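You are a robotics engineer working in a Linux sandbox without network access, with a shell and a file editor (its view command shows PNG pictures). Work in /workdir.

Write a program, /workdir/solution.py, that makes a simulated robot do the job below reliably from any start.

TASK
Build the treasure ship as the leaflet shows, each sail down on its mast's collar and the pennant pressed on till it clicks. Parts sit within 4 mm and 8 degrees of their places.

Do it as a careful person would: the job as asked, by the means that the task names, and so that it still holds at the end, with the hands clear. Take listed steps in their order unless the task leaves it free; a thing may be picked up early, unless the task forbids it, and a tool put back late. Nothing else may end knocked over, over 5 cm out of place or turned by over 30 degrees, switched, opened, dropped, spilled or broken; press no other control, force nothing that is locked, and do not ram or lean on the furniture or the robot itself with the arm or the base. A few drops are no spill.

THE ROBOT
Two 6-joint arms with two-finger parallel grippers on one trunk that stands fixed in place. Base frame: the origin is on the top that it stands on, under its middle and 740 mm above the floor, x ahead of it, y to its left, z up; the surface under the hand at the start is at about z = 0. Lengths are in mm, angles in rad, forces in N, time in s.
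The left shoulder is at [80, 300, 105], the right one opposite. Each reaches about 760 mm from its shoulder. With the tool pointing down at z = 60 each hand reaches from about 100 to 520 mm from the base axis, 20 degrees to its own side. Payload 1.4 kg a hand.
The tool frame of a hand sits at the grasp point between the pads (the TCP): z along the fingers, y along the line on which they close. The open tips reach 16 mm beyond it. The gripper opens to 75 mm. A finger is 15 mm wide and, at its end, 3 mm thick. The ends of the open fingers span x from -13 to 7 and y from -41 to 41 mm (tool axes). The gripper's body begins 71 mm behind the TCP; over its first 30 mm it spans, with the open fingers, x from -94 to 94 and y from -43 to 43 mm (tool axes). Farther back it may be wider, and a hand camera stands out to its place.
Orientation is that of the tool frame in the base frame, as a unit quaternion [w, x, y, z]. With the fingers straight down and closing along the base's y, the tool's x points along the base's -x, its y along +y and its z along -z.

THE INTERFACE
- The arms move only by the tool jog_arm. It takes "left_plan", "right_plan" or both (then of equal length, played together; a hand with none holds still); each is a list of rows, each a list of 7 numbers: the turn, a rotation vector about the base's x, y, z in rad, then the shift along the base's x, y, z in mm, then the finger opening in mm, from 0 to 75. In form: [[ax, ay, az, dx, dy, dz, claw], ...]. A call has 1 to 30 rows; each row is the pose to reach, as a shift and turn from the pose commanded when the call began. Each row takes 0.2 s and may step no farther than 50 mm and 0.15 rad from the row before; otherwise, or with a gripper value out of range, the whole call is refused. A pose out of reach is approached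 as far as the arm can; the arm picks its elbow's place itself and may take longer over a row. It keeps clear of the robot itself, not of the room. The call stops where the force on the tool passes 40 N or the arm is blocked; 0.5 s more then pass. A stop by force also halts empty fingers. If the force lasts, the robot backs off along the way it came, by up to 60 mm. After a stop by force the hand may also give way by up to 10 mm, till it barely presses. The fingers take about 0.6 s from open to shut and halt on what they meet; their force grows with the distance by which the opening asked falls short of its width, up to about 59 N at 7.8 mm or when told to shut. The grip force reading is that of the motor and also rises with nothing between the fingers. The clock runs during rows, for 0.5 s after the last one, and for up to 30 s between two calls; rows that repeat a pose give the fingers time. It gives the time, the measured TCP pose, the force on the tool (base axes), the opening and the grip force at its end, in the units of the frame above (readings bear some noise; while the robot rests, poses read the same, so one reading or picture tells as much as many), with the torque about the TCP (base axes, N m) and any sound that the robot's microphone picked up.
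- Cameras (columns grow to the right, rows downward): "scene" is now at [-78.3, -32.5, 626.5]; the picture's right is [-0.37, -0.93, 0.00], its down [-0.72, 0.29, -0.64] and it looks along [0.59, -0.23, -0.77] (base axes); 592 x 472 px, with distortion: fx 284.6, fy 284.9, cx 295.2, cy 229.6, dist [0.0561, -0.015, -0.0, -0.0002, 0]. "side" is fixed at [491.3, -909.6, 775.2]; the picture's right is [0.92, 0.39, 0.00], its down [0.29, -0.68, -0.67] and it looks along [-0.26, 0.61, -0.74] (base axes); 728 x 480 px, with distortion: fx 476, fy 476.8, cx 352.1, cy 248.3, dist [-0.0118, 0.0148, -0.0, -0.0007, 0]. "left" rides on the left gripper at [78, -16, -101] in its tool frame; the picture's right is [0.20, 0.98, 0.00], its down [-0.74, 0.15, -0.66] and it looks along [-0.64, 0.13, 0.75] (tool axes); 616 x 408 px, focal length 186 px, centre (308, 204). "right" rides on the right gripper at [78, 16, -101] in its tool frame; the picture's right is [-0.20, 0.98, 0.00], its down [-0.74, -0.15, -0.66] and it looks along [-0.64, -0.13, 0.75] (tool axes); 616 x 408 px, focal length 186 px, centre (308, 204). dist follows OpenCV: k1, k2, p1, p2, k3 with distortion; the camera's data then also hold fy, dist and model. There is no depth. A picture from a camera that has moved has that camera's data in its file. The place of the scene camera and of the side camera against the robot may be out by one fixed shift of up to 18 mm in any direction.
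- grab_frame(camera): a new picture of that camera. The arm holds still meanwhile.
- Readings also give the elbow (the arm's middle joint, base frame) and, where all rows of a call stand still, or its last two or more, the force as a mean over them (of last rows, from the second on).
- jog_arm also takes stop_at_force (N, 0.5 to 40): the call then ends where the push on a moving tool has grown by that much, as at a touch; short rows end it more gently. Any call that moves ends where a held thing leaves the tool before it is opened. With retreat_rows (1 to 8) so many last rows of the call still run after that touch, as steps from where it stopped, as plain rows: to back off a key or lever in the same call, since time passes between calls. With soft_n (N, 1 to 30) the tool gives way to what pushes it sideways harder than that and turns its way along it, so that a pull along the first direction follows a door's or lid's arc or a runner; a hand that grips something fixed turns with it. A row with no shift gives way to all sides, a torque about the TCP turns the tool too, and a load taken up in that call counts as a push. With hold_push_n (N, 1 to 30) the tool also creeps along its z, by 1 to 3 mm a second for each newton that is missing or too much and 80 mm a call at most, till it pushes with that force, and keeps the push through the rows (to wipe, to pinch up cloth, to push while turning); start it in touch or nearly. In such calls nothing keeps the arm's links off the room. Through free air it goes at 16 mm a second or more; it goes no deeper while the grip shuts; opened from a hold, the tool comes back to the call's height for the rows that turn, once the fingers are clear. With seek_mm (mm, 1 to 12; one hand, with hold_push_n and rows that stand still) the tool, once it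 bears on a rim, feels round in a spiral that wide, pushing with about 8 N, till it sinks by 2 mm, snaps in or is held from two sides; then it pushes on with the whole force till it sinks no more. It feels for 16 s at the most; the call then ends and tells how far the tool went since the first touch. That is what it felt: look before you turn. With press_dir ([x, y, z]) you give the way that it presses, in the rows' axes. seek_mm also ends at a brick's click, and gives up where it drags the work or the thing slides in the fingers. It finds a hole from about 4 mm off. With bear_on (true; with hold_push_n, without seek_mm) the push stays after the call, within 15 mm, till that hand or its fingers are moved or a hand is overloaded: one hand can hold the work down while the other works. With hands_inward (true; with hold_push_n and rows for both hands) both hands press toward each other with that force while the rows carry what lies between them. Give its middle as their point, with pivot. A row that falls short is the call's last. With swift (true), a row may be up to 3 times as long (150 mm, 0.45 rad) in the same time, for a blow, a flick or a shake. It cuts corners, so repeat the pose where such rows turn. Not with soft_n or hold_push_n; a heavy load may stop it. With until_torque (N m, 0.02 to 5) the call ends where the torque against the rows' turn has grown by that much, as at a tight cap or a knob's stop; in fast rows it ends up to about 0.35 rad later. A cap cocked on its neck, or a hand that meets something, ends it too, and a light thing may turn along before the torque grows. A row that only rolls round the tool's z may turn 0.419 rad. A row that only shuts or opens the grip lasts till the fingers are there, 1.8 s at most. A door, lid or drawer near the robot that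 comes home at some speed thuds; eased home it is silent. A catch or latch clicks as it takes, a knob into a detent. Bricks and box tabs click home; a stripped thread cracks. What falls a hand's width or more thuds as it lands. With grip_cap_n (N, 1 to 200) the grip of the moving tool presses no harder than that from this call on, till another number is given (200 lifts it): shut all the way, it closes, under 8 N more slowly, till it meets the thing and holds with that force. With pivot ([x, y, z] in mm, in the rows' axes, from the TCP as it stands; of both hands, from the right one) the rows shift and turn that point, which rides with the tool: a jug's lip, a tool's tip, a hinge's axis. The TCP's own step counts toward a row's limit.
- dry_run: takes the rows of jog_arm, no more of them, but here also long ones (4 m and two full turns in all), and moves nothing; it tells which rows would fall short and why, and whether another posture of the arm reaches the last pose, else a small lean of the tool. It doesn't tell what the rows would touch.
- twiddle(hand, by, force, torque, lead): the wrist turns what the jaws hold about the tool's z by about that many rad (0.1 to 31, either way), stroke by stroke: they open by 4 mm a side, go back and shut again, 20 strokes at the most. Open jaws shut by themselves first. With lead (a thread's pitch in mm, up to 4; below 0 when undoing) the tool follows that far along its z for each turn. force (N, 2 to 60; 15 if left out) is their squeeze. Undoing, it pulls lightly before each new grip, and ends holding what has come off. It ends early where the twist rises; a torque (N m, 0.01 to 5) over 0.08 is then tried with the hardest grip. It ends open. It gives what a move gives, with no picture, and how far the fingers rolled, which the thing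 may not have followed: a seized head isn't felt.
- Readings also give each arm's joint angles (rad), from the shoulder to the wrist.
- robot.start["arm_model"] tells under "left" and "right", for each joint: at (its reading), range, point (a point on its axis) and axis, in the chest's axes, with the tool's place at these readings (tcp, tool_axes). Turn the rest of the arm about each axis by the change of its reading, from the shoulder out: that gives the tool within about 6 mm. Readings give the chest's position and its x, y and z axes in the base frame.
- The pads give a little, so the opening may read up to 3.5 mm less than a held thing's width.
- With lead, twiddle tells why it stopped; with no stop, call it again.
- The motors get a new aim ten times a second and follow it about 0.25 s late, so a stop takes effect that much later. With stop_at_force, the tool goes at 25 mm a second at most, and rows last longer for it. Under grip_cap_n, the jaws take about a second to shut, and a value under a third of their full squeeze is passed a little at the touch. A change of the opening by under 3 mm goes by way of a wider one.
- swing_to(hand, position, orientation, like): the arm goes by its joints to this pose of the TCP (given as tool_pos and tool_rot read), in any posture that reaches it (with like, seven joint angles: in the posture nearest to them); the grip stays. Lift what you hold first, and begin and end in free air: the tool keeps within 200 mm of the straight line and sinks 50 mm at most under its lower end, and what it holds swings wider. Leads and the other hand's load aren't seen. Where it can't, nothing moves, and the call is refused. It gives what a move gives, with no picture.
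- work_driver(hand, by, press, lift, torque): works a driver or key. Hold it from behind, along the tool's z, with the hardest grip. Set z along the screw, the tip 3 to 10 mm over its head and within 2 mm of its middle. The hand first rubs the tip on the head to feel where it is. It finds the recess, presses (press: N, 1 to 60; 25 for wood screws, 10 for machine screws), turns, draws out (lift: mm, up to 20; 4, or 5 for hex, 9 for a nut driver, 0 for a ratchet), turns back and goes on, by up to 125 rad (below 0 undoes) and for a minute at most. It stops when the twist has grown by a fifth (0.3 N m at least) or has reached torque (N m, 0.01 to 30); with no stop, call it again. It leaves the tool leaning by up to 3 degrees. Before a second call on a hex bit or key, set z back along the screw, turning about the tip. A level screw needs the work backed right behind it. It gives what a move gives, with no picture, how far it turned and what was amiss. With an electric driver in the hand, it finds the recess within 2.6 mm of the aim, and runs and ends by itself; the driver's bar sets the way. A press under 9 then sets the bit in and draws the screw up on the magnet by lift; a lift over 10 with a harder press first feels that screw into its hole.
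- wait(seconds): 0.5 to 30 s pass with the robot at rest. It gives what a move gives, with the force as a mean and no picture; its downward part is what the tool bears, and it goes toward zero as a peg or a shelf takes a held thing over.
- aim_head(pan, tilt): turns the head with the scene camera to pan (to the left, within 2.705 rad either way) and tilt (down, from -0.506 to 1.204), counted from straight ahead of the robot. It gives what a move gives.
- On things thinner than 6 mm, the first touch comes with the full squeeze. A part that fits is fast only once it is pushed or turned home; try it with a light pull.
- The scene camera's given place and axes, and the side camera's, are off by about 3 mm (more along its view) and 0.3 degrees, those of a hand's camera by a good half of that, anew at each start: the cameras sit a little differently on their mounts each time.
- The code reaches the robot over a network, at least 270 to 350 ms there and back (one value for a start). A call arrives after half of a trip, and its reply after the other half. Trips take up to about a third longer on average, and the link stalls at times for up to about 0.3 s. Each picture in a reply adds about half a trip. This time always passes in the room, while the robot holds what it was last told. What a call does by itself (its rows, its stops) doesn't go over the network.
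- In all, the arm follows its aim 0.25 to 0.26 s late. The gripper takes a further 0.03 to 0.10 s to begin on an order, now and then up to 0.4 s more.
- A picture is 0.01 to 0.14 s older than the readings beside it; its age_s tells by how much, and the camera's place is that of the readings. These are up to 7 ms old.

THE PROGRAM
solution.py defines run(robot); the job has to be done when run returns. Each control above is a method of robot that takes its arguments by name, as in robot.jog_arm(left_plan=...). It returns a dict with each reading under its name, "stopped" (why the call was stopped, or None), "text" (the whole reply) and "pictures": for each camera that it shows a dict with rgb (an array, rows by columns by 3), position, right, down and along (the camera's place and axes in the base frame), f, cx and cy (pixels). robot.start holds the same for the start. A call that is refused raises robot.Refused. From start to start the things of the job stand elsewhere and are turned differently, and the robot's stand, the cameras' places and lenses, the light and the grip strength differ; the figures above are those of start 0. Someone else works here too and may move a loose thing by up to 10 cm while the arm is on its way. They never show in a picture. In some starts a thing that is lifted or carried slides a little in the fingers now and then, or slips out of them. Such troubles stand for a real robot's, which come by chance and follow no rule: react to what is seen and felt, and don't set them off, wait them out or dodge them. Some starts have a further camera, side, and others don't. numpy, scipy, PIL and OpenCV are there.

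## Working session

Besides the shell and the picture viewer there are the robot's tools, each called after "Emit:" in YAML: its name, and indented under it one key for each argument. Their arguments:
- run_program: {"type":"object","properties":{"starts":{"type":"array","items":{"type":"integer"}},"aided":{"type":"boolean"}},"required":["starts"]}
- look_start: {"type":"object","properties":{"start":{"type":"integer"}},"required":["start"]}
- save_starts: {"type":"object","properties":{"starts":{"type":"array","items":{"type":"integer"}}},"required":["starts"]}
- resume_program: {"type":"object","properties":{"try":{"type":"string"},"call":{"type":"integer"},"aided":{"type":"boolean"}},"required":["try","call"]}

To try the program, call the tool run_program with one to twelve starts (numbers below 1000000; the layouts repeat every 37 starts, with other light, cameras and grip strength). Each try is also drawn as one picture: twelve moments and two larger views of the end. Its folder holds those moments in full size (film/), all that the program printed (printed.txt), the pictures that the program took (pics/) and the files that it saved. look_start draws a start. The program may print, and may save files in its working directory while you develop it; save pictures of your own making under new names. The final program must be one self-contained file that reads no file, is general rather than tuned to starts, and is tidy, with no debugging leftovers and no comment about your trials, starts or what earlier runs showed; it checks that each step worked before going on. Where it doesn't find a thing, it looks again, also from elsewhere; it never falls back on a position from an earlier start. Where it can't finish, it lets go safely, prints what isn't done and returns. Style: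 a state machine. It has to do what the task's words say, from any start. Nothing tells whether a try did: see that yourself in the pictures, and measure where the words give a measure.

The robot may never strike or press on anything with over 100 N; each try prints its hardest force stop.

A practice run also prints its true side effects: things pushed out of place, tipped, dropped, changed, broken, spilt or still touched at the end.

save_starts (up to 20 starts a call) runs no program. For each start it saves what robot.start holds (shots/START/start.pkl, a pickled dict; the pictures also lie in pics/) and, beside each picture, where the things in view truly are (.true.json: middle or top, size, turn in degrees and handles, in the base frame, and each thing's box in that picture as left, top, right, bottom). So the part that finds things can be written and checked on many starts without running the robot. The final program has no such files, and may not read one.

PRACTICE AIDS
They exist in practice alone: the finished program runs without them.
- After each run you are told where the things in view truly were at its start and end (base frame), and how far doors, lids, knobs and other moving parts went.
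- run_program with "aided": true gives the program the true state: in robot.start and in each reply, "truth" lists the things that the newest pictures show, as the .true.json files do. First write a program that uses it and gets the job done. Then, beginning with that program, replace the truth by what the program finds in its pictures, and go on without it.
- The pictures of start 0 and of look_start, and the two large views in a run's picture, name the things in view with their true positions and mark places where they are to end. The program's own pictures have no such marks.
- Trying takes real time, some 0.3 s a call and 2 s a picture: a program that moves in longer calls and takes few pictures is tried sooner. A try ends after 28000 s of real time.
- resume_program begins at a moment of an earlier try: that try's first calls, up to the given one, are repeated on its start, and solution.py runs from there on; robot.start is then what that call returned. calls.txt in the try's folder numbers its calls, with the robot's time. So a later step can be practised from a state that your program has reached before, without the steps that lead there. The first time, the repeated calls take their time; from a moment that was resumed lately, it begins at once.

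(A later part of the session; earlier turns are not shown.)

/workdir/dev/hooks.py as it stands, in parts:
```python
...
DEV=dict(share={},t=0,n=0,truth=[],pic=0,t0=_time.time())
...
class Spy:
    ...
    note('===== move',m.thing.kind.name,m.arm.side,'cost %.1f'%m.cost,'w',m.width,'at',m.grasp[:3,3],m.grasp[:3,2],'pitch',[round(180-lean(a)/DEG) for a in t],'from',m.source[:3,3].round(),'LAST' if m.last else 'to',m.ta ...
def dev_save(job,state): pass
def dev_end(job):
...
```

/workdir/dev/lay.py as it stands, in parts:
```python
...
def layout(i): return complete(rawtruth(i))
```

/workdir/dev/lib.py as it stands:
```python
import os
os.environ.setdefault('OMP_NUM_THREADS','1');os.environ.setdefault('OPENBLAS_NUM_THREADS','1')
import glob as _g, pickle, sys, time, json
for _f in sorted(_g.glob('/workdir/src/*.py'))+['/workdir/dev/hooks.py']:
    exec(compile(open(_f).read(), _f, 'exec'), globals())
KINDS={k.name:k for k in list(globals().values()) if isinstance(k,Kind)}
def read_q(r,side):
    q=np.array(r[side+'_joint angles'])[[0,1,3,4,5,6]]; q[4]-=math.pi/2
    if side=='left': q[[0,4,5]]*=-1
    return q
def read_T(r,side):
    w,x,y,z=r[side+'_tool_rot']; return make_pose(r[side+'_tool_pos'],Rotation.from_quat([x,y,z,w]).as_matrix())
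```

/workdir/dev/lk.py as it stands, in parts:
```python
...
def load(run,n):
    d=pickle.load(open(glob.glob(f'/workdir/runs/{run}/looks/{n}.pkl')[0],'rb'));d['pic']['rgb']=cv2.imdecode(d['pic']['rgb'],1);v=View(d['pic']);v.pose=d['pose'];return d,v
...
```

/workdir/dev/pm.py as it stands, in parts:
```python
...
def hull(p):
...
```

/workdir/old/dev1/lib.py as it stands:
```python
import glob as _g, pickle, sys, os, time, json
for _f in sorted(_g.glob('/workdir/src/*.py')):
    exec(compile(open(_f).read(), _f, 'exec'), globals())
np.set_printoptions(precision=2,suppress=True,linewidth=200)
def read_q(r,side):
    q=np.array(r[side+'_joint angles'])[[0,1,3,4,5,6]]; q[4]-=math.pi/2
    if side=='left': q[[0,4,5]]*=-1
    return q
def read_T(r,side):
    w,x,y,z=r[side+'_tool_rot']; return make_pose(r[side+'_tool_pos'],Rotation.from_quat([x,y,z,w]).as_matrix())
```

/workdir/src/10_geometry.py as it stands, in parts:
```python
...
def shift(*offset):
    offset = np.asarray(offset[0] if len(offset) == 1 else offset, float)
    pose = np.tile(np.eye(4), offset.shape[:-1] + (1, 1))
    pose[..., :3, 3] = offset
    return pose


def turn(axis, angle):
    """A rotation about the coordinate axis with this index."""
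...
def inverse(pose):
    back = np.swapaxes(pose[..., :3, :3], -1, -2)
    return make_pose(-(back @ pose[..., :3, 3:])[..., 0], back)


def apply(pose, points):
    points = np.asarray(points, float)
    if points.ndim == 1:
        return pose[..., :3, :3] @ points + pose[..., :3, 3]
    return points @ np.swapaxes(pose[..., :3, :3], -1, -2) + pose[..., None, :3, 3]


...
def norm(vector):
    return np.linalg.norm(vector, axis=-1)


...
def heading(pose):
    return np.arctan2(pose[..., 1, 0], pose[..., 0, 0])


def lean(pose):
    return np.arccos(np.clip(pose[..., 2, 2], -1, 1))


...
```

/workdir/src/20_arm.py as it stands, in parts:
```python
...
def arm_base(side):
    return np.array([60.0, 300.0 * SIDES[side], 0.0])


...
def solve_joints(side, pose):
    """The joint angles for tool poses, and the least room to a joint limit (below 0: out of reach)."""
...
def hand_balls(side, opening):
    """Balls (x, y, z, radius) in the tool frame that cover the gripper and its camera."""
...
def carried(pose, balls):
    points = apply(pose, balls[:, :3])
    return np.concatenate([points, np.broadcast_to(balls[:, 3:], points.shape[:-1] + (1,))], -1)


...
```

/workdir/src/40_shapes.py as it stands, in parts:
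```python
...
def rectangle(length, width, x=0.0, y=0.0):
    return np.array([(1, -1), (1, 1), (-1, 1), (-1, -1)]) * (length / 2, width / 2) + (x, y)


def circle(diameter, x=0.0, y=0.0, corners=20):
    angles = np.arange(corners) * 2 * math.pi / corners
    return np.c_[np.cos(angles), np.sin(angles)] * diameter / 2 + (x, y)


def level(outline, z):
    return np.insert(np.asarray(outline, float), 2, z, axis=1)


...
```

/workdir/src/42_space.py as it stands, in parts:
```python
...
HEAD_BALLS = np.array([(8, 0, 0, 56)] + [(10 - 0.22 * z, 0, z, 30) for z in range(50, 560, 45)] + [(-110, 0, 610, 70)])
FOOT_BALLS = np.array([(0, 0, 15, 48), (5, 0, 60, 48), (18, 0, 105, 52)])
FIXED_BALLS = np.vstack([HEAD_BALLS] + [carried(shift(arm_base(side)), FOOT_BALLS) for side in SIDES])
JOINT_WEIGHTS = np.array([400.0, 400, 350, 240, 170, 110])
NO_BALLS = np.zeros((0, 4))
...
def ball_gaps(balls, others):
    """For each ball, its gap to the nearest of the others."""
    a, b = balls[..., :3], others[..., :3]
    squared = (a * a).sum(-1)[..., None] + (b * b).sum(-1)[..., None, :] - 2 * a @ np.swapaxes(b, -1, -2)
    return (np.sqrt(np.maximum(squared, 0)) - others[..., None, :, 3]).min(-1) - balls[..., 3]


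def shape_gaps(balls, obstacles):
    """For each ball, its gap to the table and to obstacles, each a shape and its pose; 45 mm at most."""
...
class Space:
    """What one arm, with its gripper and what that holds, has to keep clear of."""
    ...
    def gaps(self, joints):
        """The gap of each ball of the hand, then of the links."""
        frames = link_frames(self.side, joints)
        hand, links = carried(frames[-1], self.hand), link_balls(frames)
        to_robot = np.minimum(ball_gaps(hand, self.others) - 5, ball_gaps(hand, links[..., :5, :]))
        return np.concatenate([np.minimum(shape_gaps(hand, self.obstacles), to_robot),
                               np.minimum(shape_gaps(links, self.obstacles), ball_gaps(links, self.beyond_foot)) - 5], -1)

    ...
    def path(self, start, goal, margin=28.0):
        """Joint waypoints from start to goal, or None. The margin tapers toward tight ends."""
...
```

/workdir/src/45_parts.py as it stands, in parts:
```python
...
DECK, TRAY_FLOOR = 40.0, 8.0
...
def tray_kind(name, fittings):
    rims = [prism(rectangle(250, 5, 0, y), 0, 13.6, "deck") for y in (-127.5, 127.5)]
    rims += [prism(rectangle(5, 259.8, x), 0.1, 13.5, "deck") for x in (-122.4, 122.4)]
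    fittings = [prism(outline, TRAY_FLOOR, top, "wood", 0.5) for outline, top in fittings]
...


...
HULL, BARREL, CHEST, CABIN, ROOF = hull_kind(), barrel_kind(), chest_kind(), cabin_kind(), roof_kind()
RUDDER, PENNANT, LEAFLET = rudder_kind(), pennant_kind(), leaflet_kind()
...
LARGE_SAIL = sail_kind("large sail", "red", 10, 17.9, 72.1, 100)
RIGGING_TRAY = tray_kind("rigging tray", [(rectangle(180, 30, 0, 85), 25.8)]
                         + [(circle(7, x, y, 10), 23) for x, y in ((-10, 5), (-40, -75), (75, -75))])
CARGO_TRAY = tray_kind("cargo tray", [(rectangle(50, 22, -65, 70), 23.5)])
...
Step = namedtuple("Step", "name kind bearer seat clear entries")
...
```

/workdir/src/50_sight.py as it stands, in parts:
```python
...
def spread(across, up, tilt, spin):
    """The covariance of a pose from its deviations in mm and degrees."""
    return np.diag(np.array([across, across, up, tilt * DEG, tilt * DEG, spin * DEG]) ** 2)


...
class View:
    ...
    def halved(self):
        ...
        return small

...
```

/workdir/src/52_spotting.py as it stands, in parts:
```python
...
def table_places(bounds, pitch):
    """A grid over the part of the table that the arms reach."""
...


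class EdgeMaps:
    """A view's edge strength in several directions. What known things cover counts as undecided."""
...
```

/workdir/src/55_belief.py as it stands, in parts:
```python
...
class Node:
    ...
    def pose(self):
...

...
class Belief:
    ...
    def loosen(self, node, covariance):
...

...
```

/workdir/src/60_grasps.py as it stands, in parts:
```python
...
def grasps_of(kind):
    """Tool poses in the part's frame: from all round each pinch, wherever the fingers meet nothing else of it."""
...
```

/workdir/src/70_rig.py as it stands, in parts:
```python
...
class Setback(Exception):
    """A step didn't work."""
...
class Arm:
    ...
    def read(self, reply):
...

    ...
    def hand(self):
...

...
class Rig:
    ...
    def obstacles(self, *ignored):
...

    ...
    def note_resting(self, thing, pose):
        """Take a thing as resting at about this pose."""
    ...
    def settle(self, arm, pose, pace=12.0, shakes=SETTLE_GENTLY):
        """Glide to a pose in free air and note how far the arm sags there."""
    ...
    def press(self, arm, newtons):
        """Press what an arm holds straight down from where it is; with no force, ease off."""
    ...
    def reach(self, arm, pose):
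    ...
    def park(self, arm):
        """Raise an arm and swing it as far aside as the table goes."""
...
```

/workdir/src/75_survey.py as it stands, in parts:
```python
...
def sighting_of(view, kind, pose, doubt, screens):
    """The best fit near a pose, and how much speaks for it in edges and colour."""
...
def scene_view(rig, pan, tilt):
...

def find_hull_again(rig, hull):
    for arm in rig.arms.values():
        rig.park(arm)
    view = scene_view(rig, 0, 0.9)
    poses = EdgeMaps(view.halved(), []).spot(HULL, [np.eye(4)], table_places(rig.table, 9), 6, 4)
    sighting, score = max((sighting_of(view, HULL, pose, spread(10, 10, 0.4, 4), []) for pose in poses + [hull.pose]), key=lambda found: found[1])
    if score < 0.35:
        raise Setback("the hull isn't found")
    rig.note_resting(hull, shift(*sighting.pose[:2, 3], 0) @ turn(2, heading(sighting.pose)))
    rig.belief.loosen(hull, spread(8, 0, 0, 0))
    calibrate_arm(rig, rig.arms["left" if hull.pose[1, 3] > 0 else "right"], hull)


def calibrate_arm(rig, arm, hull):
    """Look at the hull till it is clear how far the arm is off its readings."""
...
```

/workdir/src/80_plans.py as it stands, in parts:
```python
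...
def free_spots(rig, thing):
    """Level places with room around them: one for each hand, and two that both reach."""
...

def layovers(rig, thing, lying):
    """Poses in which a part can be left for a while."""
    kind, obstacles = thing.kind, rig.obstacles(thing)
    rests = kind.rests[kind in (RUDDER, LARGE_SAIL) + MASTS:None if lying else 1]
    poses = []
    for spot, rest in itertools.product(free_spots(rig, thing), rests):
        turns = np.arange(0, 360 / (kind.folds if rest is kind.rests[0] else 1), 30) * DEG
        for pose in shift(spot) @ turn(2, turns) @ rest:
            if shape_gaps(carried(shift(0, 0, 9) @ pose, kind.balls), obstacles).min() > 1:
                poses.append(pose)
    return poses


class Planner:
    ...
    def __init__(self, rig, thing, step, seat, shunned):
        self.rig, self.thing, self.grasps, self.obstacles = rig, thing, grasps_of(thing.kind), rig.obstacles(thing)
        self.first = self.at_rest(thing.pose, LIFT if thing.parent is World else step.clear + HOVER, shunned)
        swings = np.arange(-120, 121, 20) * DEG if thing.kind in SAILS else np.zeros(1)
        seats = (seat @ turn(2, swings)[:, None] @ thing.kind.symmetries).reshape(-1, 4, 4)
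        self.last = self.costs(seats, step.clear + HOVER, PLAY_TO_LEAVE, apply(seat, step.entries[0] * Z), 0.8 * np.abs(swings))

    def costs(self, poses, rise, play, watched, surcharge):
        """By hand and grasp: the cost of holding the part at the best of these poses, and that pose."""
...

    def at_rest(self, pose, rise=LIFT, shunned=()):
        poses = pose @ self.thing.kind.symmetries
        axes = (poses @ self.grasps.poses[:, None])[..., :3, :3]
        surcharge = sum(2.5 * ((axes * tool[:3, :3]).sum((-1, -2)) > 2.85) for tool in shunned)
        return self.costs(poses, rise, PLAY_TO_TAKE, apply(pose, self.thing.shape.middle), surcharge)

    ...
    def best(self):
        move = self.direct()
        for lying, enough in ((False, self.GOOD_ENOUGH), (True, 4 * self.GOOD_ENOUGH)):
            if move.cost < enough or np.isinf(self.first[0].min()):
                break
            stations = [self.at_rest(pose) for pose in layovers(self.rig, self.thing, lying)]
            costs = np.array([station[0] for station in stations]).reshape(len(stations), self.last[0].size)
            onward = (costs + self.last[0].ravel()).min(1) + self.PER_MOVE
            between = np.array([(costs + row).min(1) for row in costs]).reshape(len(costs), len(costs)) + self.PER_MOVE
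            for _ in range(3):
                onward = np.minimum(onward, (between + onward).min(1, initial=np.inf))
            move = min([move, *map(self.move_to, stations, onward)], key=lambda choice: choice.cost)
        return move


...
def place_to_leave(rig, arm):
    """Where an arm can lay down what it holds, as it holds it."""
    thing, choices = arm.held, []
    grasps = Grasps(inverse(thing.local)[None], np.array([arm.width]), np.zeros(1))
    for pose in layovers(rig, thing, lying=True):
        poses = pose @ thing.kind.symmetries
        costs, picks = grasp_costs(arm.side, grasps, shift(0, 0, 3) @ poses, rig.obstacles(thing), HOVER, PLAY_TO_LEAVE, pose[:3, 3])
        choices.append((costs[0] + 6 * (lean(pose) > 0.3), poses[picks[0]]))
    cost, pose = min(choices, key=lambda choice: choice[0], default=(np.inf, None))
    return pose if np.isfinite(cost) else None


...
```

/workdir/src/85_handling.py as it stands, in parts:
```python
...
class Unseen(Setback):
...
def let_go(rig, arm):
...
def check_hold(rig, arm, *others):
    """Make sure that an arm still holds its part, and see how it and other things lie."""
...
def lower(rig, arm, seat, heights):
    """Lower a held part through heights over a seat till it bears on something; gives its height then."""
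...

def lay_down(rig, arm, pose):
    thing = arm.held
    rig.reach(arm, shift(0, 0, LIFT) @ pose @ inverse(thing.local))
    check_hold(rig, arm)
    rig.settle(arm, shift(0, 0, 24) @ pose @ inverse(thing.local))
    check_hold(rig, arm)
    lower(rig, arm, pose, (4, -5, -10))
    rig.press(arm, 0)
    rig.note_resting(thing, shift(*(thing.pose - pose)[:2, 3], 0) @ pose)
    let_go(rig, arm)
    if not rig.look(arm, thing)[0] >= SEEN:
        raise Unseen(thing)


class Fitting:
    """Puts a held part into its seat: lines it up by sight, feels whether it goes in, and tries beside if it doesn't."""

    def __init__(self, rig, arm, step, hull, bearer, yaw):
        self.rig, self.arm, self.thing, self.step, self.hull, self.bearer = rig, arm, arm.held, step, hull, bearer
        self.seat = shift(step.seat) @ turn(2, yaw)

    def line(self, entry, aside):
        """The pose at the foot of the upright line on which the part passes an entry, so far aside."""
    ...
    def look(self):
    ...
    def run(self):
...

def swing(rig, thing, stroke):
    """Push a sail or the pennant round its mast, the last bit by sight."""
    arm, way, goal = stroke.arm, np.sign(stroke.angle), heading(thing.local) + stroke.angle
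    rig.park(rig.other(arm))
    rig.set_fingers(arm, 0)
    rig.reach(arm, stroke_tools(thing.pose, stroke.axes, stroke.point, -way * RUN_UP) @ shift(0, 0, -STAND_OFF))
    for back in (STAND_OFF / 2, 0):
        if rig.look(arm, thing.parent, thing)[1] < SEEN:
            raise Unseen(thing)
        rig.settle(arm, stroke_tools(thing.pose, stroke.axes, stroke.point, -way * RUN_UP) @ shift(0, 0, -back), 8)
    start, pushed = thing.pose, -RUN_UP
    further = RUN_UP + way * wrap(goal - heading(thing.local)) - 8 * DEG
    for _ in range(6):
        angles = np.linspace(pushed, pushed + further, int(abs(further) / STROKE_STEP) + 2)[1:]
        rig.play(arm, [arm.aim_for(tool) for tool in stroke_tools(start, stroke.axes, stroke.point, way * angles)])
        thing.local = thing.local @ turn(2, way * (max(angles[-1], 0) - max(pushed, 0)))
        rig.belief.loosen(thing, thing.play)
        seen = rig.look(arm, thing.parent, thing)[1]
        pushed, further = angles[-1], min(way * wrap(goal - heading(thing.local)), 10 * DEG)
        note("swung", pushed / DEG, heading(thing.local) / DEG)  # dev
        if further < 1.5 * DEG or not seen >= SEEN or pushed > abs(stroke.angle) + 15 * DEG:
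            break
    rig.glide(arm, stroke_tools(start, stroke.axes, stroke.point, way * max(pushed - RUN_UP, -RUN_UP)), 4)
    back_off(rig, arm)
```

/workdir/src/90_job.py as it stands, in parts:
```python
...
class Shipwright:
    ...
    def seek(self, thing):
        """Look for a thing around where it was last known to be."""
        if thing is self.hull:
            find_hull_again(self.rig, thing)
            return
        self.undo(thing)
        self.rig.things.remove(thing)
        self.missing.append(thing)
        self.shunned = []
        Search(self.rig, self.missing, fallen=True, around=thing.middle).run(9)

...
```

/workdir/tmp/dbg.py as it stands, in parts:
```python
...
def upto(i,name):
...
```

```bash
cd /workdir; cat > tmp/dbg2.py <<'E'
import sys; sys.path.insert(0,'/workdir/tmp')
from dbg import *
rig,s,b,parts=upto(4,'pennant');th=parts[0];g=grasps_of(PENNANT)
for side in SIDES:
    tools=th.pose@g.poses;j,room=solve_joints(side,tools);ok=np.flatnonzero((room>.1)&(tools[:,2,2]<-.5))
    sp=Space(side,hand_balls(side,34),rig.obstacles(th));gaps=sp.gaps(j[ok])
    print(side,len(ok))
    for k in np.argsort(-gaps.min(1))[:6]:
        i=gaps[k].argmin();print(g.poses[ok[k]][:3,2],tools[ok[k]][:3,2],gaps[k].min(),i,len(sp.hand),sp.hand[i] if i<len(sp.hand) else '',j[ok[k]]/DEG)
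print([(t.kind.name,t.pose[:2,3].round(),round(heading(t.pose)/DEG)) for t in rig.things])
E
python tmp/dbg2.py
```

```text
left 66
[-0.5  0.5 -0.7] [-0.3 -0.6 -0.7] -4.61610594674498 61 85 [-80. -29. -57.  12.] [-76.7  39.3  83.5  18.8  25.4  28.3]
[-0.6  0.4 -0.7] [-0.1 -0.7 -0.7] -11.915599348617832 61 85 [-80. -29. -57.  12.] [-79.5  36.   90.   10.7  13.7  14.1]
[-0.8  0.2 -0.5] [ 0.1 -0.9 -0.5] -13.319338998649663 84 85 [  88.   -8. -112.   18.] [-82.6  30.7 109.2 -19.9   1.2   0.7]
[-0.9  0.  -0.5] [ 0.3 -0.8 -0.5] -13.319338998649705 84 85 [  88.   -8. -112.   18.] [-87.2  31.6 107.4 -17.7 -15.7  -9.3]
[-0.8  0.4 -0.5] [-0.1 -0.9 -0.5] -13.319338998649727 84 85 [  88.   -8. -112.   18.] [-78.1  31.9 106.8 -16.9  18.   10.8]
[-0.8 -0.2 -0.5] [ 0.5 -0.7 -0.5] -14.987700805935098 61 85 [-80. -29. -57.  12.] [-91.2  34.5 101.2  -9.7 -31.5 -20.8]
right 209
[-0.5 -0.1 -0.9] [ 0.3 -0.4 -0.9] -2.6894358323161924 84 85 [  84.   28. -112.   18.] [ 93.2  -6.7 148.1  64.4  15.7 -29.2]
[-0.5 -0.1 -0.9] [ 0.3 -0.4 -0.9] -2.8917406194179165 84 85 [  84.   28. -112.   18.] [ 91.9  -8.  149.2  64.3  16.3 -30.3]
[-0.5 -0.1 -0.9] [ 0.3 -0.4 -0.9] -3.2714368299789385 73 85 [ -6.  30. -76.  17.] [ 91.6  -9.2 148.9  65.8  16.4 -30.6]
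[-0.6  0.4 -0.7] [-0.1 -0.7 -0.7] -4.535049949232679 84 85 [  84.   28. -112.   18.] [ 65.5  18.9 132.9  72.2  10.9 -11.1]
[-0.6  0.4 -0.7] [-0.1 -0.7 -0.7] -5.131727983645323 30 85 [-80.  29. -57.  12.] [ 65.5  19.8 133.1  71.1  10.9 -11.1]
[-0.5  0.  -0.9] [ 0.2 -0.5 -0.9] -6.259031118312173 84 85 [  84.   28. -112.   18.] [ 82.   -3.5 145.5  64.8  14.  -25.7]
[('hull', array([342.,   8.]), -102), ('short mast', array([364., 111.]), -102), ('small sail', array([364., 111.]), -102), ('tall mast', array([338., -12.]), -102), ('large sail', array([338., -12.]), -102), ('short mast', array([322., -84.]), -102), ('small sail', array([322., -84.]), -102), ('cabin', array([356.,  75.]), -102), ('roof', array([356.,  75.]), -102), ('chest', array([345.,  21.]), -102), ('barrel', array([350., -49.]), -102), ('barrel', array([311., -41.]), -102), ('rudder', array([369., 133.]), -102), ('pennant', array([ 128., -250.]), 111), ('rigging tray', array([ 325., -285.]), -90), ('cargo tray', array([325., 325.]), -90), ('leaflet', array([607.,   5.]), -90)]
```

View /workdir/shots/4/pics/000_scene.png

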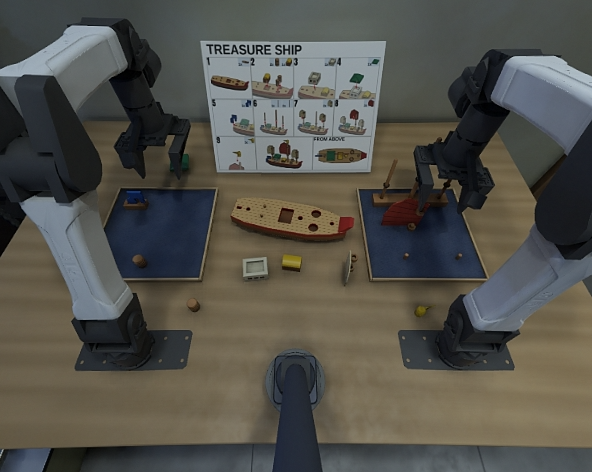

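```bash
cd /workdir; python - <<'E'
import re
def sub(f,a,b,n=1):
    s=open(f).read(); assert s.count(a)>=1,(f,a); open(f,'w').write(s.replace(a,b))
open('dev/ed.py','w').write('''def sub(f,a,b):
    import glob
    f=glob.glob('/workdir/src/'+f+'*')[0] if f[0].isdigit() else f
    s=open(f).read(); assert s.count(a)==1,(f,s.count(a),a); open(f,'w').write(s.replace(a,b))
''')
import sys; sys.path.insert(0,'dev')
from ed import sub
sub('42','''FOOT_BALLS = np.array([(0, 0, 15, 48), (5, 0, 60, 48), (18, 0, 105, 52)])
FIXED_BALLS = np.vstack([HEAD_BALLS] + [carried(shift(arm_base(side)), FOOT_BALLS) for side in SIDES])
''','''FOOT_BALLS = np.array([(0, 0, 15, 40), (0, 0, 55, 44), (6, 12, 105, 50)])
SHOULDER_BALL = np.array([SHOULDER + (48,)], float)
FIXED_BALLS = np.vstack([HEAD_BALLS] + [carried(shift(arm_base(side)), FOOT_BALLS * (1, s, 1, 1)) for side, s in SIDES.items()])
''')
sub('42','''        to_robot = np.minimum(ball_gaps(hand, self.others) - 5, ball_gaps(hand, links[..., :5, :]))
''','''        upper_arm = np.concatenate([carried(frames[0], SHOULDER_BALL), links[..., :len(LINK_BALLS[1]), :]], -2)
        to_robot = np.minimum(ball_gaps(hand, self.others) - 5, ball_gaps(hand, upper_arm))
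''')
sub('45','''RIGGING_TRAY = tray_kind("rigging tray", [(rectangle(180, 30, 0, 85), 25.8)]
                         + [(circle(7, x, y, 10), 23) for x, y in ((-10, 5), (-40, -75), (75, -75))])''',
'''PEGS, PEG_TOP, RACK_TOP = level([(-10, 5), (-40, -75), (75, -75)], TRAY_FLOOR), 23.0, 25.8
RIGGING_TRAY = tray_kind("rigging tray", [(rectangle(180, 30, 0, 85), RACK_TOP)] + [(circle(7, x, y, 10), PEG_TOP) for x, y, _ in PEGS])''')
E
cat > tmp/rack.py <<'E'
import sys; sys.path.insert(0,'/workdir/dev')
from lay import *
for i in range(37):
    L=layout(i);tr=[p for k,p in L if k is RIGGING_TRAY][0];ct=[p for k,p in L if k is CARGO_TRAY][0]
    print(i,[(k.name[:1]+k.name[-4],*(inverse(tr if k is not RUDDER else ct)@p)[:3,3].round().astype(int).tolist()) for k,p in L if k in MASTS+(LARGE_SAIL,RUDDER)])
E
python tmp/rack.py | head -40
```

```text
0 [('sm', -69, 85, 8), ('tm', 0, 85, 8), ('ls', -10, 5, 8), ('sm', 70, 85, 8), ('rd', -44, 70, 7)]
1 [('sm', -71, 85, 8), ('tm', -1, 85, 8), ('ls', -10, 5, 8), ('sm', 69, 85, 8), ('rd', -44, 70, 7)]
2 [('sm', -71, 86, 8), ('tm', 0, 85, 8), ('ls', -10, 6, 8), ('sm', 69, 85, 8), ('rd', -44, 70, 7)]
3 [('sm', -71, 84, 8), ('tm', -1, 84, 8), ('ls', -10, 5, 8), ('sm', 69, 86, 8), ('rd', -44, 70, 7)]
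4 [('sm', -70, 85, 8), ('tm', 0, 85, 8), ('ls', -10, 5, 8), ('sm', 70, 85, 8), ('rd', -44, 70, 7)]
5 [('sm', -70, 85, 8), ('tm', 0, 85, 8), ('ls', -10, 5, 8), ('sm', 70, 85, 8), ('rd', -45, 69, 7)]
6 [('sm', -71, 84, 8), ('tm', -1, 85, 8), ('ls', -10, 5, 8), ('sm', 69, 85, 8), ('rd', -44, 70, 8)]
7 [('sm', -70, 85, 8), ('tm', 0, 85, 8), ('ls', -10, 5, 8), ('sm', 70, 85, 8), ('rd', -44, 70, 7)]
8 [('sm', -71, 85, 8), ('tm', 0, 85, 8), ('ls', -11, 5, 8), ('sm', 70, 85, 8), ('rd', -45, 69, 7)]
9 [('sm', -70, 85, 8), ('tm', 0, 85, 8), ('ls', -10, 5, 8), ('sm', 70, 85, 8), ('rd', -44, 69, 7)]
10 [('sm', -70, 85, 8), ('tm', 0, 85, 8), ('ls', -10, 5, 8), ('sm', 70, 85, 8), ('rd', -44, 70, 7)]
11 [('sm', -70, 86, 8), ('tm', 0, 85, 8), ('ls', -10, 6, 8), ('sm', 70, 85, 8), ('rd', -44, 70, 7)]
12 [('sm', -70, 85, 8), ('tm', 0, 85, 8), ('ls', -10, 6, 8), ('sm', 69, 85, 8), ('rd', -44, 70, 7)]
13 [('sm', -70, 84, 8), ('tm', 0, 85, 8), ('ls', -10, 5, 8), ('sm', 70, 85, 8), ('rd', -44, 70, 7)]
14 [('sm', -70, 85, 8), ('tm', 0, 85, 8), ('ls', -10, 5, 8), ('sm', 70, 85, 8), ('rd', -45, 70, 7)]
15 [('sm', -70, 85, 8), ('tm', 0, 85, 8), ('ls', -10, 5, 8), ('sm', 70, 85, 8), ('rd', -44, 70, 7)]
16 [('sm', -70, 85, 8), ('tm', 0, 85, 8), ('ls', -10, 5, 8), ('sm', 70, 84, 8), ('rd', -45, 70, 7)]
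17 [('sm', -70, 85, 8), ('tm', 0, 85, 8), ('ls', -10, 5, 8), ('sm', 70, 85, 8), ('rd', -44, 70, 7)]
18 [('sm', -69, 86, 8), ('tm', 1, 85, 8), ('ls', -9, 6, 8), ('sm', 71, 84, 8), ('rd', -44, 70, 7)]
19 [('sm', -70, 85, 8), ('tm', 0, 85, 8), ('ls', -10, 5, 8), ('sm', 70, 85, 8), ('rd', -45, 70, 7)]
20 [('sm', -70, 84, 8), ('tm', 0, 85, 8), ('ls', -10, 4, 8), ('sm', 69, 85, 8), ('rd', -44, 70, 7)]
21 [('sm', -70, 85, 8), ('tm', 0, 85, 8), ('ls', -10, 6, 8), ('sm', 70, 85, 8), ('rd', -44, 70, 7)]
22 [('sm', -70, 85, 8), ('tm', 0, 85, 8), ('ls', -10, 6, 8), ('sm', 70, 85, 8), ('rd', -43, 71, 7)]
23 [('sm', -70, 85, 8), ('tm', 0, 85, 8), ('ls', -10, 5, 8), ('sm', 70, 85, 8), ('rd', -44, 70, 7)]
24 [('sm', -70, 85, 8), ('tm', 0, 85, 8), ('ls', -10, 5, 8), ('sm', 70, 85, 8), ('rd', -45, 70, 7)]
25 [('sm', -69, 85, 8), ('tm', 0, 85, 8), ('ls', -9, 6, 8), ('sm', 70, 85, 8), ('rd', -45, 70, 7)]
26 [('sm', -70, 85, 8), ('tm', 0, 85, 8), ('ls', -10, 5, 8), ('sm', 70, 85, 8), ('rd', -43, 70, 7)]
27 [('sm', -70, 86, 8), ('tm', 0, 85, 8), ('ls', -10, 6, 8), ('sm', 70, 85, 8), ('rd', -44, 70, 7)]
28 [('sm', -70, 85, 8), ('tm', -1, 89, 8), ('ls', -10, 5, 8), ('sm', 70, 85, 8), ('rd', -44, 70, 7)]
29 [('sm', -70, 85, 8), ('tm', -4, 87, 8), ('ls', -10, 5, 8), ('sm', 70, 85, 8), ('rd', -44, 70, 7)]
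30 [('sm', -70, 85, 8), ('tm', 0, 85, 8), ('ls', -10, 5, 8), ('sm', 70, 85, 8), ('rd', -44, 70, 7)]
31 [('sm', -70, 85, 8), ('tm', 0, 85, 8), ('ls', -10, 5, 8), ('sm', 70, 85, 8), ('rd', -43, 70, 7)]
32 [('sm', -70, 85, 8), ('tm', 0, 85, 8), ('ls', -10, 5, 8), ('rd', -43, 71, 7)]
33 [('sm', -70, 85, 8), ('tm', 0, 85, 8), ('ls', -10, 5, 8), ('sm', 70, 85, 8), ('rd', -44, 70, 7)]
34 [('sm', -71, 84, 8), ('tm', -1, 84, 8), ('ls', -10, 4, 8), ('sm', 69, 86, 8), ('rd', -44, 70, 7)]
35 [('sm', -70, 85, 8), ('tm', 0, 85, 8), ('ls', -10, 5, 8), ('sm', 70, 85, 8), ('rd', -44, 70, 7)]
36 [('sm', -70, 85, 8), ('tm', 0, 89, 8), ('ls', -10, 5, 8), ('sm', 70, 85, 8), ('rd', -44, 70, 7)]
```

```bash
cd /workdir; python - <<'E'
import sys; sys.path.insert(0,'dev')
from ed import sub
sub('45','''PEGS, PEG_TOP, RACK_TOP = level([(-10, 5), (-40, -75), (75, -75)], TRAY_FLOOR), 23.0, 25.8
RIGGING_TRAY = tray_kind("rigging tray", [(rectangle(180, 30, 0, 85), RACK_TOP)] + [(circle(7, x, y, 10), PEG_TOP) for x, y, _ in PEGS])''',
'''PEGS, RACK_HOLES = ((-10, 5), (-40, -75), (75, -75)), ((-70, 85), (0, 85), (70, 85))
RIGGING_TRAY = tray_kind("rigging tray", [(rectangle(180, 30, 0, 85), 25.8)] + [(circle(7, x, y, 10), 23) for x, y in PEGS])''')
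open('src/45_parts.py','a').write('''STANDS = [Step(kind.name, kind, None, (x, y, TRAY_FLOOR), depth, (depth,))
          for kinds, places, depth in ((SAILS, PEGS, 15), (MASTS, RACK_HOLES, 18)) for kind in kinds for x, y in places]
''')
sub('80','''def layovers(rig, thing, lying):
    """Poses in which a part can be left for a while."""
    kind, obstacles = thing.kind, rig.obstacles(thing)
    rests = kind.rests[kind in (RUDDER, LARGE_SAIL) + MASTS:None if lying else 1]
    poses = []
    for spot, rest in itertools.product(free_spots(rig, thing), rests):
        turns = np.arange(0, 360 / (kind.folds if rest is kind.rests[0] else 1), 30) * DEG
        for pose in shift(spot) @ turn(2, turns) @ rest:
            if shape_gaps(carried(shift(0, 0, 9) @ pose, kind.balls), obstacles).min() > 1:
                poses.append(pose)
    return poses
''','''def stands(rig, kind):
    """The rigging tray's pegs or holes that keep a kind upright: the tray, the way in, and the place."""
    trays = [thing for thing in rig.things if thing.kind is RIGGING_TRAY]
    return [(tray, stand, apply(tray.pose, stand.seat)) for tray in trays for stand in STANDS if stand.kind is kind]


def layovers(rig, thing, lying):
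    """Poses in which a part can be left for a while, each with a cost for the risk that it falls over there."""
    kind, obstacles = thing.kind, rig.obstacles(thing)
    rests = kind.rests[kind in (RUDDER, LARGE_SAIL) + MASTS:None if lying else 1]
    berths = [(spot, rest, 1.0 * (kind in SAILS)) for spot in free_spots(rig, thing) for rest in rests]
    berths += [(place, np.eye(4), 0.0) for _, _, place in stands(rig, kind)]
    balls = kind.balls[norm(kind.balls[:, :3] * (1, 1, 0.5)) > 14]
    return [(pose, risk) for spot, rest, risk in berths
            for pose in shift(spot) @ turn(2, np.arange(0, 360 / (kind.folds if lean(rest) < 0.1 else 1), 30) * DEG) @ rest
            if shape_gaps(carried(shift(0, 0, 9) @ pose, balls), obstacles).min() > 1]
''')
sub('80','''    def at_rest(self, pose, rise=LIFT, shunned=()):
        poses = pose @ self.thing.kind.symmetries
        axes = (poses @ self.grasps.poses[:, None])[..., :3, :3]
        surcharge = sum(''','''    def at_rest(self, pose, risk, rise=LIFT, shunned=()):
        poses = pose @ self.thing.kind.symmetries
        axes = (poses @ self.grasps.poses[:, None])[..., :3, :3]
        surcharge = risk + sum(''')
sub('80','self.at_rest(thing.pose, LIFT if','self.at_rest(thing.pose, 0.0, LIFT if')
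sub('80','[self.at_rest(pose) for pose in layovers','[self.at_rest(*layover) for layover in layovers')
sub('80','''    for pose in layovers(rig, thing, lying=True):''','''    for pose, risk in layovers(rig, thing, lying=True):''')
sub('80','''rig.obstacles(thing), HOVER, PLAY_TO_LEAVE, pose[:3, 3])
        choices.append((costs[0] + 6''','''rig.obstacles(thing), LIFT, PLAY_TO_LEAVE, pose[:3, 3])
        choices.append((costs[0] + risk + 6''')
s=open('src/85_handling.py').read()
a=s.index('def lay_down');b=s.index('class Fitting')
s=s[:a]+s[b:]
s=s.replace('def swing(','''def lay_down(rig, arm, pose):
    thing = arm.held
    for tray, stand, place in stands(rig, thing.kind):
        if norm(place - pose[:3, 3]) < 7 and lean(pose) < 0.3:
            Fitting(rig, arm, stand, tray, tray, heading(pose) - heading(tray.pose)).run()
            rig.note_resting(thing, thing.pose)
            break
    else:
        rig.reach(arm, shift(0, 0, LIFT) @ pose @ inverse(thing.local))
        for height in (24, 12):
            check_hold(rig, arm)
            rig.settle(arm, shift(0, 0, height) @ pose @ inverse(thing.local))
        lower(rig, arm, pose, (2, -5, -10))
        rig.press(arm, 0)
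        rig.note_resting(thing, shift(*(thing.pose - pose)[:2, 3], 0) @ pose)
    let_go(rig, arm)
    if not rig.look(arm, thing)[0] >= SEEN:
        raise Unseen(thing)


def swing(''')
open('src/85_handling.py','w').write(s)
sub('75','''def find_hull_again(rig, hull):
    for arm in rig.arms.values():
        rig.park(arm)
    view = scene_view(rig, 0, 0.9)
    poses = EdgeMaps(view.halved(), []).spot(HULL, [np.eye(4)], table_places(rig.table, 9), 6, 4)
    sighting, score = max((sighting_of(view, HULL, pose, spread(10, 10, 0.4, 4), []) for pose in poses + [hull.pose]), key=lambda found: found[1])
    if score < 0.35:
        raise Setback("the hull isn't found")
    rig.note_resting(hull, shift(*sighting.pose[:2, 3], 0) @ turn(2, heading(sighting.pose)))
    rig.belief.loosen(hull, spread(8, 0, 0, 0))
    calibrate_arm(rig, rig.arms["left" if hull.pose[1, 3] > 0 else "right"], hull)
''','''def find_fixture_again(rig, thing):
    for arm in rig.arms.values():
        rig.park(arm)
    view = scene_view(rig, 0, 0.9)
    poses = EdgeMaps(view.halved(), []).spot(thing.kind, [np.eye(4)], table_places(rig.table, 9), 6, 4) + [thing.pose]
    sighting, score = max((sighting_of(view, thing.kind, pose, spread(10, 10, 0.4, 4), []) for pose in poses), key=lambda found: found[1])
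    if score < 0.35:
        raise Setback(f"the {thing.kind.name} isn't found")
    rig.note_resting(thing, shift(*sighting.pose[:2, 3], 0) @ turn(2, heading(sighting.pose)))
    rig.belief.loosen(thing, spread(8, 0, 0, 0))
    calibrate_arm(rig, rig.arms["left" if thing.pose[1, 3] > 0 else "right"], thing)
''')
sub('90','''        if thing is self.hull:
            find_hull_again(self.rig, thing)''','''        if not thing.kind.pinches:
            find_fixture_again(self.rig, thing)''')
E
cat > solution.py <<'E'
import sys; sys.path.insert(0,'/workdir/dev')
from lib import *
E
python tmp/dbg2.py | cut -c1-150; python tmp/feas2.py 4 16
```

```text
left 66
[-0.5  0.5 -0.7] [-0.3 -0.6 -0.7] 5.820885938132854 33 85 [  4.8 -18.4  14.4   1.4] [-76.7  39.3  83.5  18.8  25.4  28.3]
[-0.6  0.4 -0.7] [-0.1 -0.7 -0.7] 5.726230861276349 61 85 [-80. -29. -57.  12.] [-79.5  36.   90.   10.7  13.7  14.1]
[-0.6  0.4 -0.7] [-0.1 -0.7 -0.7] 1.4046045669576017 61 85 [-80. -29. -57.  12.] [-79.7  36.7  87.3  12.6  13.5  13.9]
[-0.6  0.4 -0.7] [-0.1 -0.7 -0.7] 1.3635485549374948 61 85 [-80. -29. -57.  12.] [-79.7  36.9  88.4  11.3  13.5  13.9]
[-0.7  0.2 -0.7] [ 0.1 -0.7 -0.7] -0.45282318505422836 61 85 [-80. -29. -57.  12.] [-82.7  34.8  92.3   7.9   0.9   0.9]
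[-0.6  0.4 -0.7] [-0.1 -0.7 -0.7] -3.0195432012359547 61 85 [-80. -29. -57.  12.] [-79.8  38.2  87.8  10.7  13.4  13.8]
right 209
[-0.5  0.  -0.9] [ 0.2 -0.5 -0.9] -4.243607991064266 84 85 [  84.   28. -112.   18.] [ 81.1  -3.6 147.1  63.1  14.4 -26.4]
[-0.6  0.4 -0.7] [-0.1 -0.7 -0.7] -4.535049949232679 84 85 [  84.   28. -112.   18.] [ 65.5  18.9 132.9  72.2  10.9 -11.1]
[-0.5 -0.1 -0.9] [ 0.3 -0.4 -0.9] -4.964934407443636 73 85 [ -6.  30. -76.  17.] [ 93.2  -6.7 148.1  64.4  15.7 -29.2]
[-0.6  0.4 -0.7] [-0.1 -0.7 -0.7] -5.131727983645323 30 85 [-80.  29. -57.  12.] [ 65.5  19.8 133.1  71.1  10.9 -11.1]
[-0.2  0.1 -1. ] [ 0.  -0.3 -1. ] -5.532129139422921 84 85 [  84.   28. -112.   18.] [ 66.1 -19.1 147.3  64.9   7.4 -29.1]
[-0.5  0.  -0.9] [ 0.2 -0.5 -0.9] -6.259031118312173 84 85 [  84.   28. -112.   18.] [ 82.   -3.5 145.5  64.8  14.  -25.7]
[('hull', array([342.,   8.]), -102), ('short mast', array([364., 111.]), -102), ('small sail', array([364., 111.]), -102), ('tall mast', array([338.,
4 l4 r4 l5 l4 l4 l4 l3 r5 r3 l4(20l) r5(-0) r9l(20l) l21r 18s
16 l4 r4 l5 r4 r4 l12_r r4 r5 r3 r5(40l) r8(40l) r10l(100l) r6 27s
```

```bash
cd /workdir; d=$(ls -d runs/014* | head -1); ls $d; head -5 $d/calls.txt | cut -c1-150; tail -2 $d/calls.txt| cut -c1-150; cat $d/printed.txt | head; python - <<'E'
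import sys; sys.path.insert(0,'dev')
from ed import sub
sub('dev/hooks.py','def dev_save(job,state): pass','''def _consts():
    ks=[k for k in list(globals().values()) if isinstance(k,Kind)]
    return {**{'k'+k.name:k for k in ks},**{'s'+k.name:k.shape for k in ks},**{'p'+s.name:s for s in STEPS}}
def dev_save(job,state):
    import os;os.makedirs('states',exist_ok=True);ids={id(v):k for k,v in _consts().items()}
    class P(_pickle.Pickler):
        def persistent_id(s,o): return 'robot' if isinstance(o,Spy) else ids.get(id(o))
    with open('states/%d.pkl'%DEV['n'],'wb') as f: P(f).dump((job,state.__name__))
def dev_load(path,robot=None):
    c={**_consts(),'robot':robot}
    class U(_pickle.Unpickler):
        def persistent_load(s,k): return c[k]
    return U(open(path,'rb')).load()
Unseen.__reduce__=lambda s:(Setback.__new__,(Unseen,),s.__dict__)
def dev_resume(robot,path):
    import os
    job,state=dev_load(path,Spy(robot));DEV['n']=int(os.path.basename(path)[:-4]);job.survey=getattr(job,state);job.run()''')
E
```

```text
calls.txt
film
film.png
found.pkl
log.txt
looks
pics
printed.txt
solution.py
suspects.txt
1 0.2 s grab_frame
2 5.7 s jog_arm
3 6.0 s grab_frame
4 6.5 s grab_frame
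5 11.9 s jog_arm
139 502.5 s jog_arm
140 502.8 s grab_frame
['rudder'] 140 721 141
```

Emit:
run_program:
  starts: [0,3]
  aided: true

```text
start 0: the program ran to its end; ended at 1705 s after 881 calls; force stops 0; side effects: none; picture: runs/015_start0/film.png
truly, at the start (base frame, mm): ship hull middle [320.0, -186.0, 29.0], turned -92.0 degrees; short mast middle [349.0, -415.0, 81.0], turned -75.0 degrees; small sail middle [210.0, -165.0, 37.0], turned -23.0 degrees; tall mast middle [367.0, -482.0, 108.0], turned -75.0 degrees; large sail middle [281.0, -467.0, 58.0], turned -75.0 degrees; short mast middle [385.0, -550.0, 81.0], turned -75.0 degrees; small sail middle [191.0, -454.0, 45.0], turned 45.0 degrees; ship cabin middle [160.0, -76.0, 14.0], turned -86.0 degrees; cabin roof middle [592.0, 141.0, 13.0], turned -85.0 degrees; treasure chest middle [290.0, 30.0, 23.0], turned 17.0 degrees; barrel middle [316.0, 89.0, 23.0], turned -118.0 degrees; barrel middle [439.0, -98.0, 15.0], turned -9.0 degrees; rudder middle [395.0, 183.0, 36.0], turned -90.0 degrees; masthead pennant middle [526.0, -571.0, 13.0], turned -121.0 degrees; ship rigging tray middle [285.0, -504.0, 13.0], turned -75.0 degrees; ship cargo tray middle [325.0, 125.0, 12.0], turned -90.0 degrees
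truly, at the end (base frame, mm): ship hull middle [320.0, -189.0, 29.0], turned -92.0 degrees; short mast middle [349.0, -415.0, 81.0], turned -75.0 degrees; small sail middle [210.0, -165.0, 37.0], turned -23.0 degrees; tall mast middle [367.0, -482.0, 108.0], turned -75.0 degrees; large sail middle [281.0, -467.0, 58.0], turned -75.0 degrees; short mast middle [385.0, -550.0, 81.0], turned -75.0 degrees; small sail middle [191.0, -454.0, 45.0], turned 45.0 degrees; ship cabin middle [322.0, -120.0, 54.0], turned -92.0 degrees; cabin roof middle [592.0, 141.0, 13.0], turned -85.0 degrees; treasure chest middle [320.0, -175.0, 45.0], turned 88.0 degrees; barrel middle [338.0, -244.0, 45.0], turned -165.0 degrees; barrel middle [298.0, -242.0, 45.0], turned -86.0 degrees; rudder middle [152.0, 6.0, 20.0], turned 1.0 degrees; masthead pennant middle [526.0, -571.0, 13.0], turned -121.0 degrees; ship rigging tray middle [285.0, -504.0, 13.0], turned -75.0 degrees; ship cargo tray middle [327.0, 125.0, 12.0], turned -90.0 degrees
fetch: the chest isn't seen where it should be
fetch: the roof isn't seen where it should be
fetch: the roof isn't seen where it should be
fetch: the roof isn't seen where it should be
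fetch: the roof isn't seen where it should be
recover: the left arm stopped: out of reach
fetch: the roof isn't seen where it should be
fetch: the roof isn't seen where it should be
fetch: the roof isn't seen where it should be
fit: the rudder doesn't go in
fetch: the rudder isn't seen where it should be
fit: the rudder doesn't go in
fit: the rudder doesn't go in
fit: the rudder doesn't go in
fit: the rudder doesn't go in
fetch: the rudder isn't seen where it should be
search: the rudder isn't found
Not done: roof, rudder, aft mast, tall mast, fore mast, aft sail, fore sail, large sail, pennant
881 2833 166

start 3: the program ran to its end; ended at 1777 s after 819 calls; force stops 0; side effects: none; picture: runs/015_start3/film.png
truly, at the start (base frame, mm): ship hull middle [314.0, 37.0, 29.0], turned 90.0 degrees; short mast middle [382.0, -196.0, 81.0], turned -96.0 degrees; small sail middle [418.0, -432.0, 37.0], turned 160.0 degrees; tall mast middle [375.0, -266.0, 108.0], turned -96.0 degrees; large sail middle [301.0, -222.0, 58.0], turned -96.0 degrees; short mast middle [369.0, -336.0, 81.0], turned -96.0 degrees; small sail middle [300.0, -310.0, 45.0], turned 118.0 degrees; ship cabin middle [193.0, 142.0, 14.0], turned 63.0 degrees; cabin roof middle [584.0, 329.0, 13.0], turned 35.0 degrees; treasure chest middle [156.0, -11.0, 15.0], turned -152.0 degrees; barrel middle [343.0, 257.0, 23.0], turned -89.0 degrees; barrel middle [99.0, 156.0, 15.0], turned 128.0 degrees; rudder middle [391.0, 388.0, 36.0], turned -89.0 degrees; masthead pennant middle [419.0, 82.0, 13.0], turned -61.0 degrees; ship cargo tray middle [322.0, 329.0, 12.0], turned -89.0 degrees; ship rigging tray middle [291.0, -258.0, 13.0], turned -96.0 degrees
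truly, at the end (base frame, mm): ship hull middle [314.0, 40.0, 29.0], turned 90.0 degrees; short mast middle [313.0, -67.0, 89.0], turned -52.0 degrees; small sail middle [312.0, -84.0, 119.0], turned 91.0 degrees; tall mast middle [314.0, 59.0, 116.0], turned -60.0 degrees; large sail middle [312.0, 31.0, 149.0], turned 90.0 degrees; short mast middle [328.0, 72.0, 47.0], turned -158.0 degrees; small sail middle [296.0, -323.0, 17.0], turned 119.0 degrees; ship cabin middle [314.0, -29.0, 54.0], turned 90.0 degrees; cabin roof middle [314.0, -29.0, 74.0], turned 90.0 degrees; treasure chest middle [314.0, 26.0, 45.0], turned 90.0 degrees; barrel middle [294.0, 94.0, 45.0], turned -120.0 degrees; barrel middle [334.0, 94.0, 45.0], turned 144.0 degrees; rudder middle [314.0, -101.0, 34.0], turned 90.0 degrees; masthead pennant middle [314.0, 44.0, 219.0], turned 91.0 degrees; ship cargo tray middle [322.0, 329.0, 12.0], turned -89.0 degrees; ship rigging tray middle [328.0, -248.0, 13.0], turned -94.0 degrees
fetch: the short mast isn't seen where it should be
fetch: the short mast isn't seen where it should be
fetch: the short mast isn't seen where it should be
fit: the short mast slipped out
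fetch: the short mast isn't seen where it should be
fit: the fore mast doesn't go in
fit: the fore mast doesn't go in
fit: the short mast slipped out
fetch: the large sail isn't seen where it should be
Not done: fore mast, fore sail
819 2997 224
```

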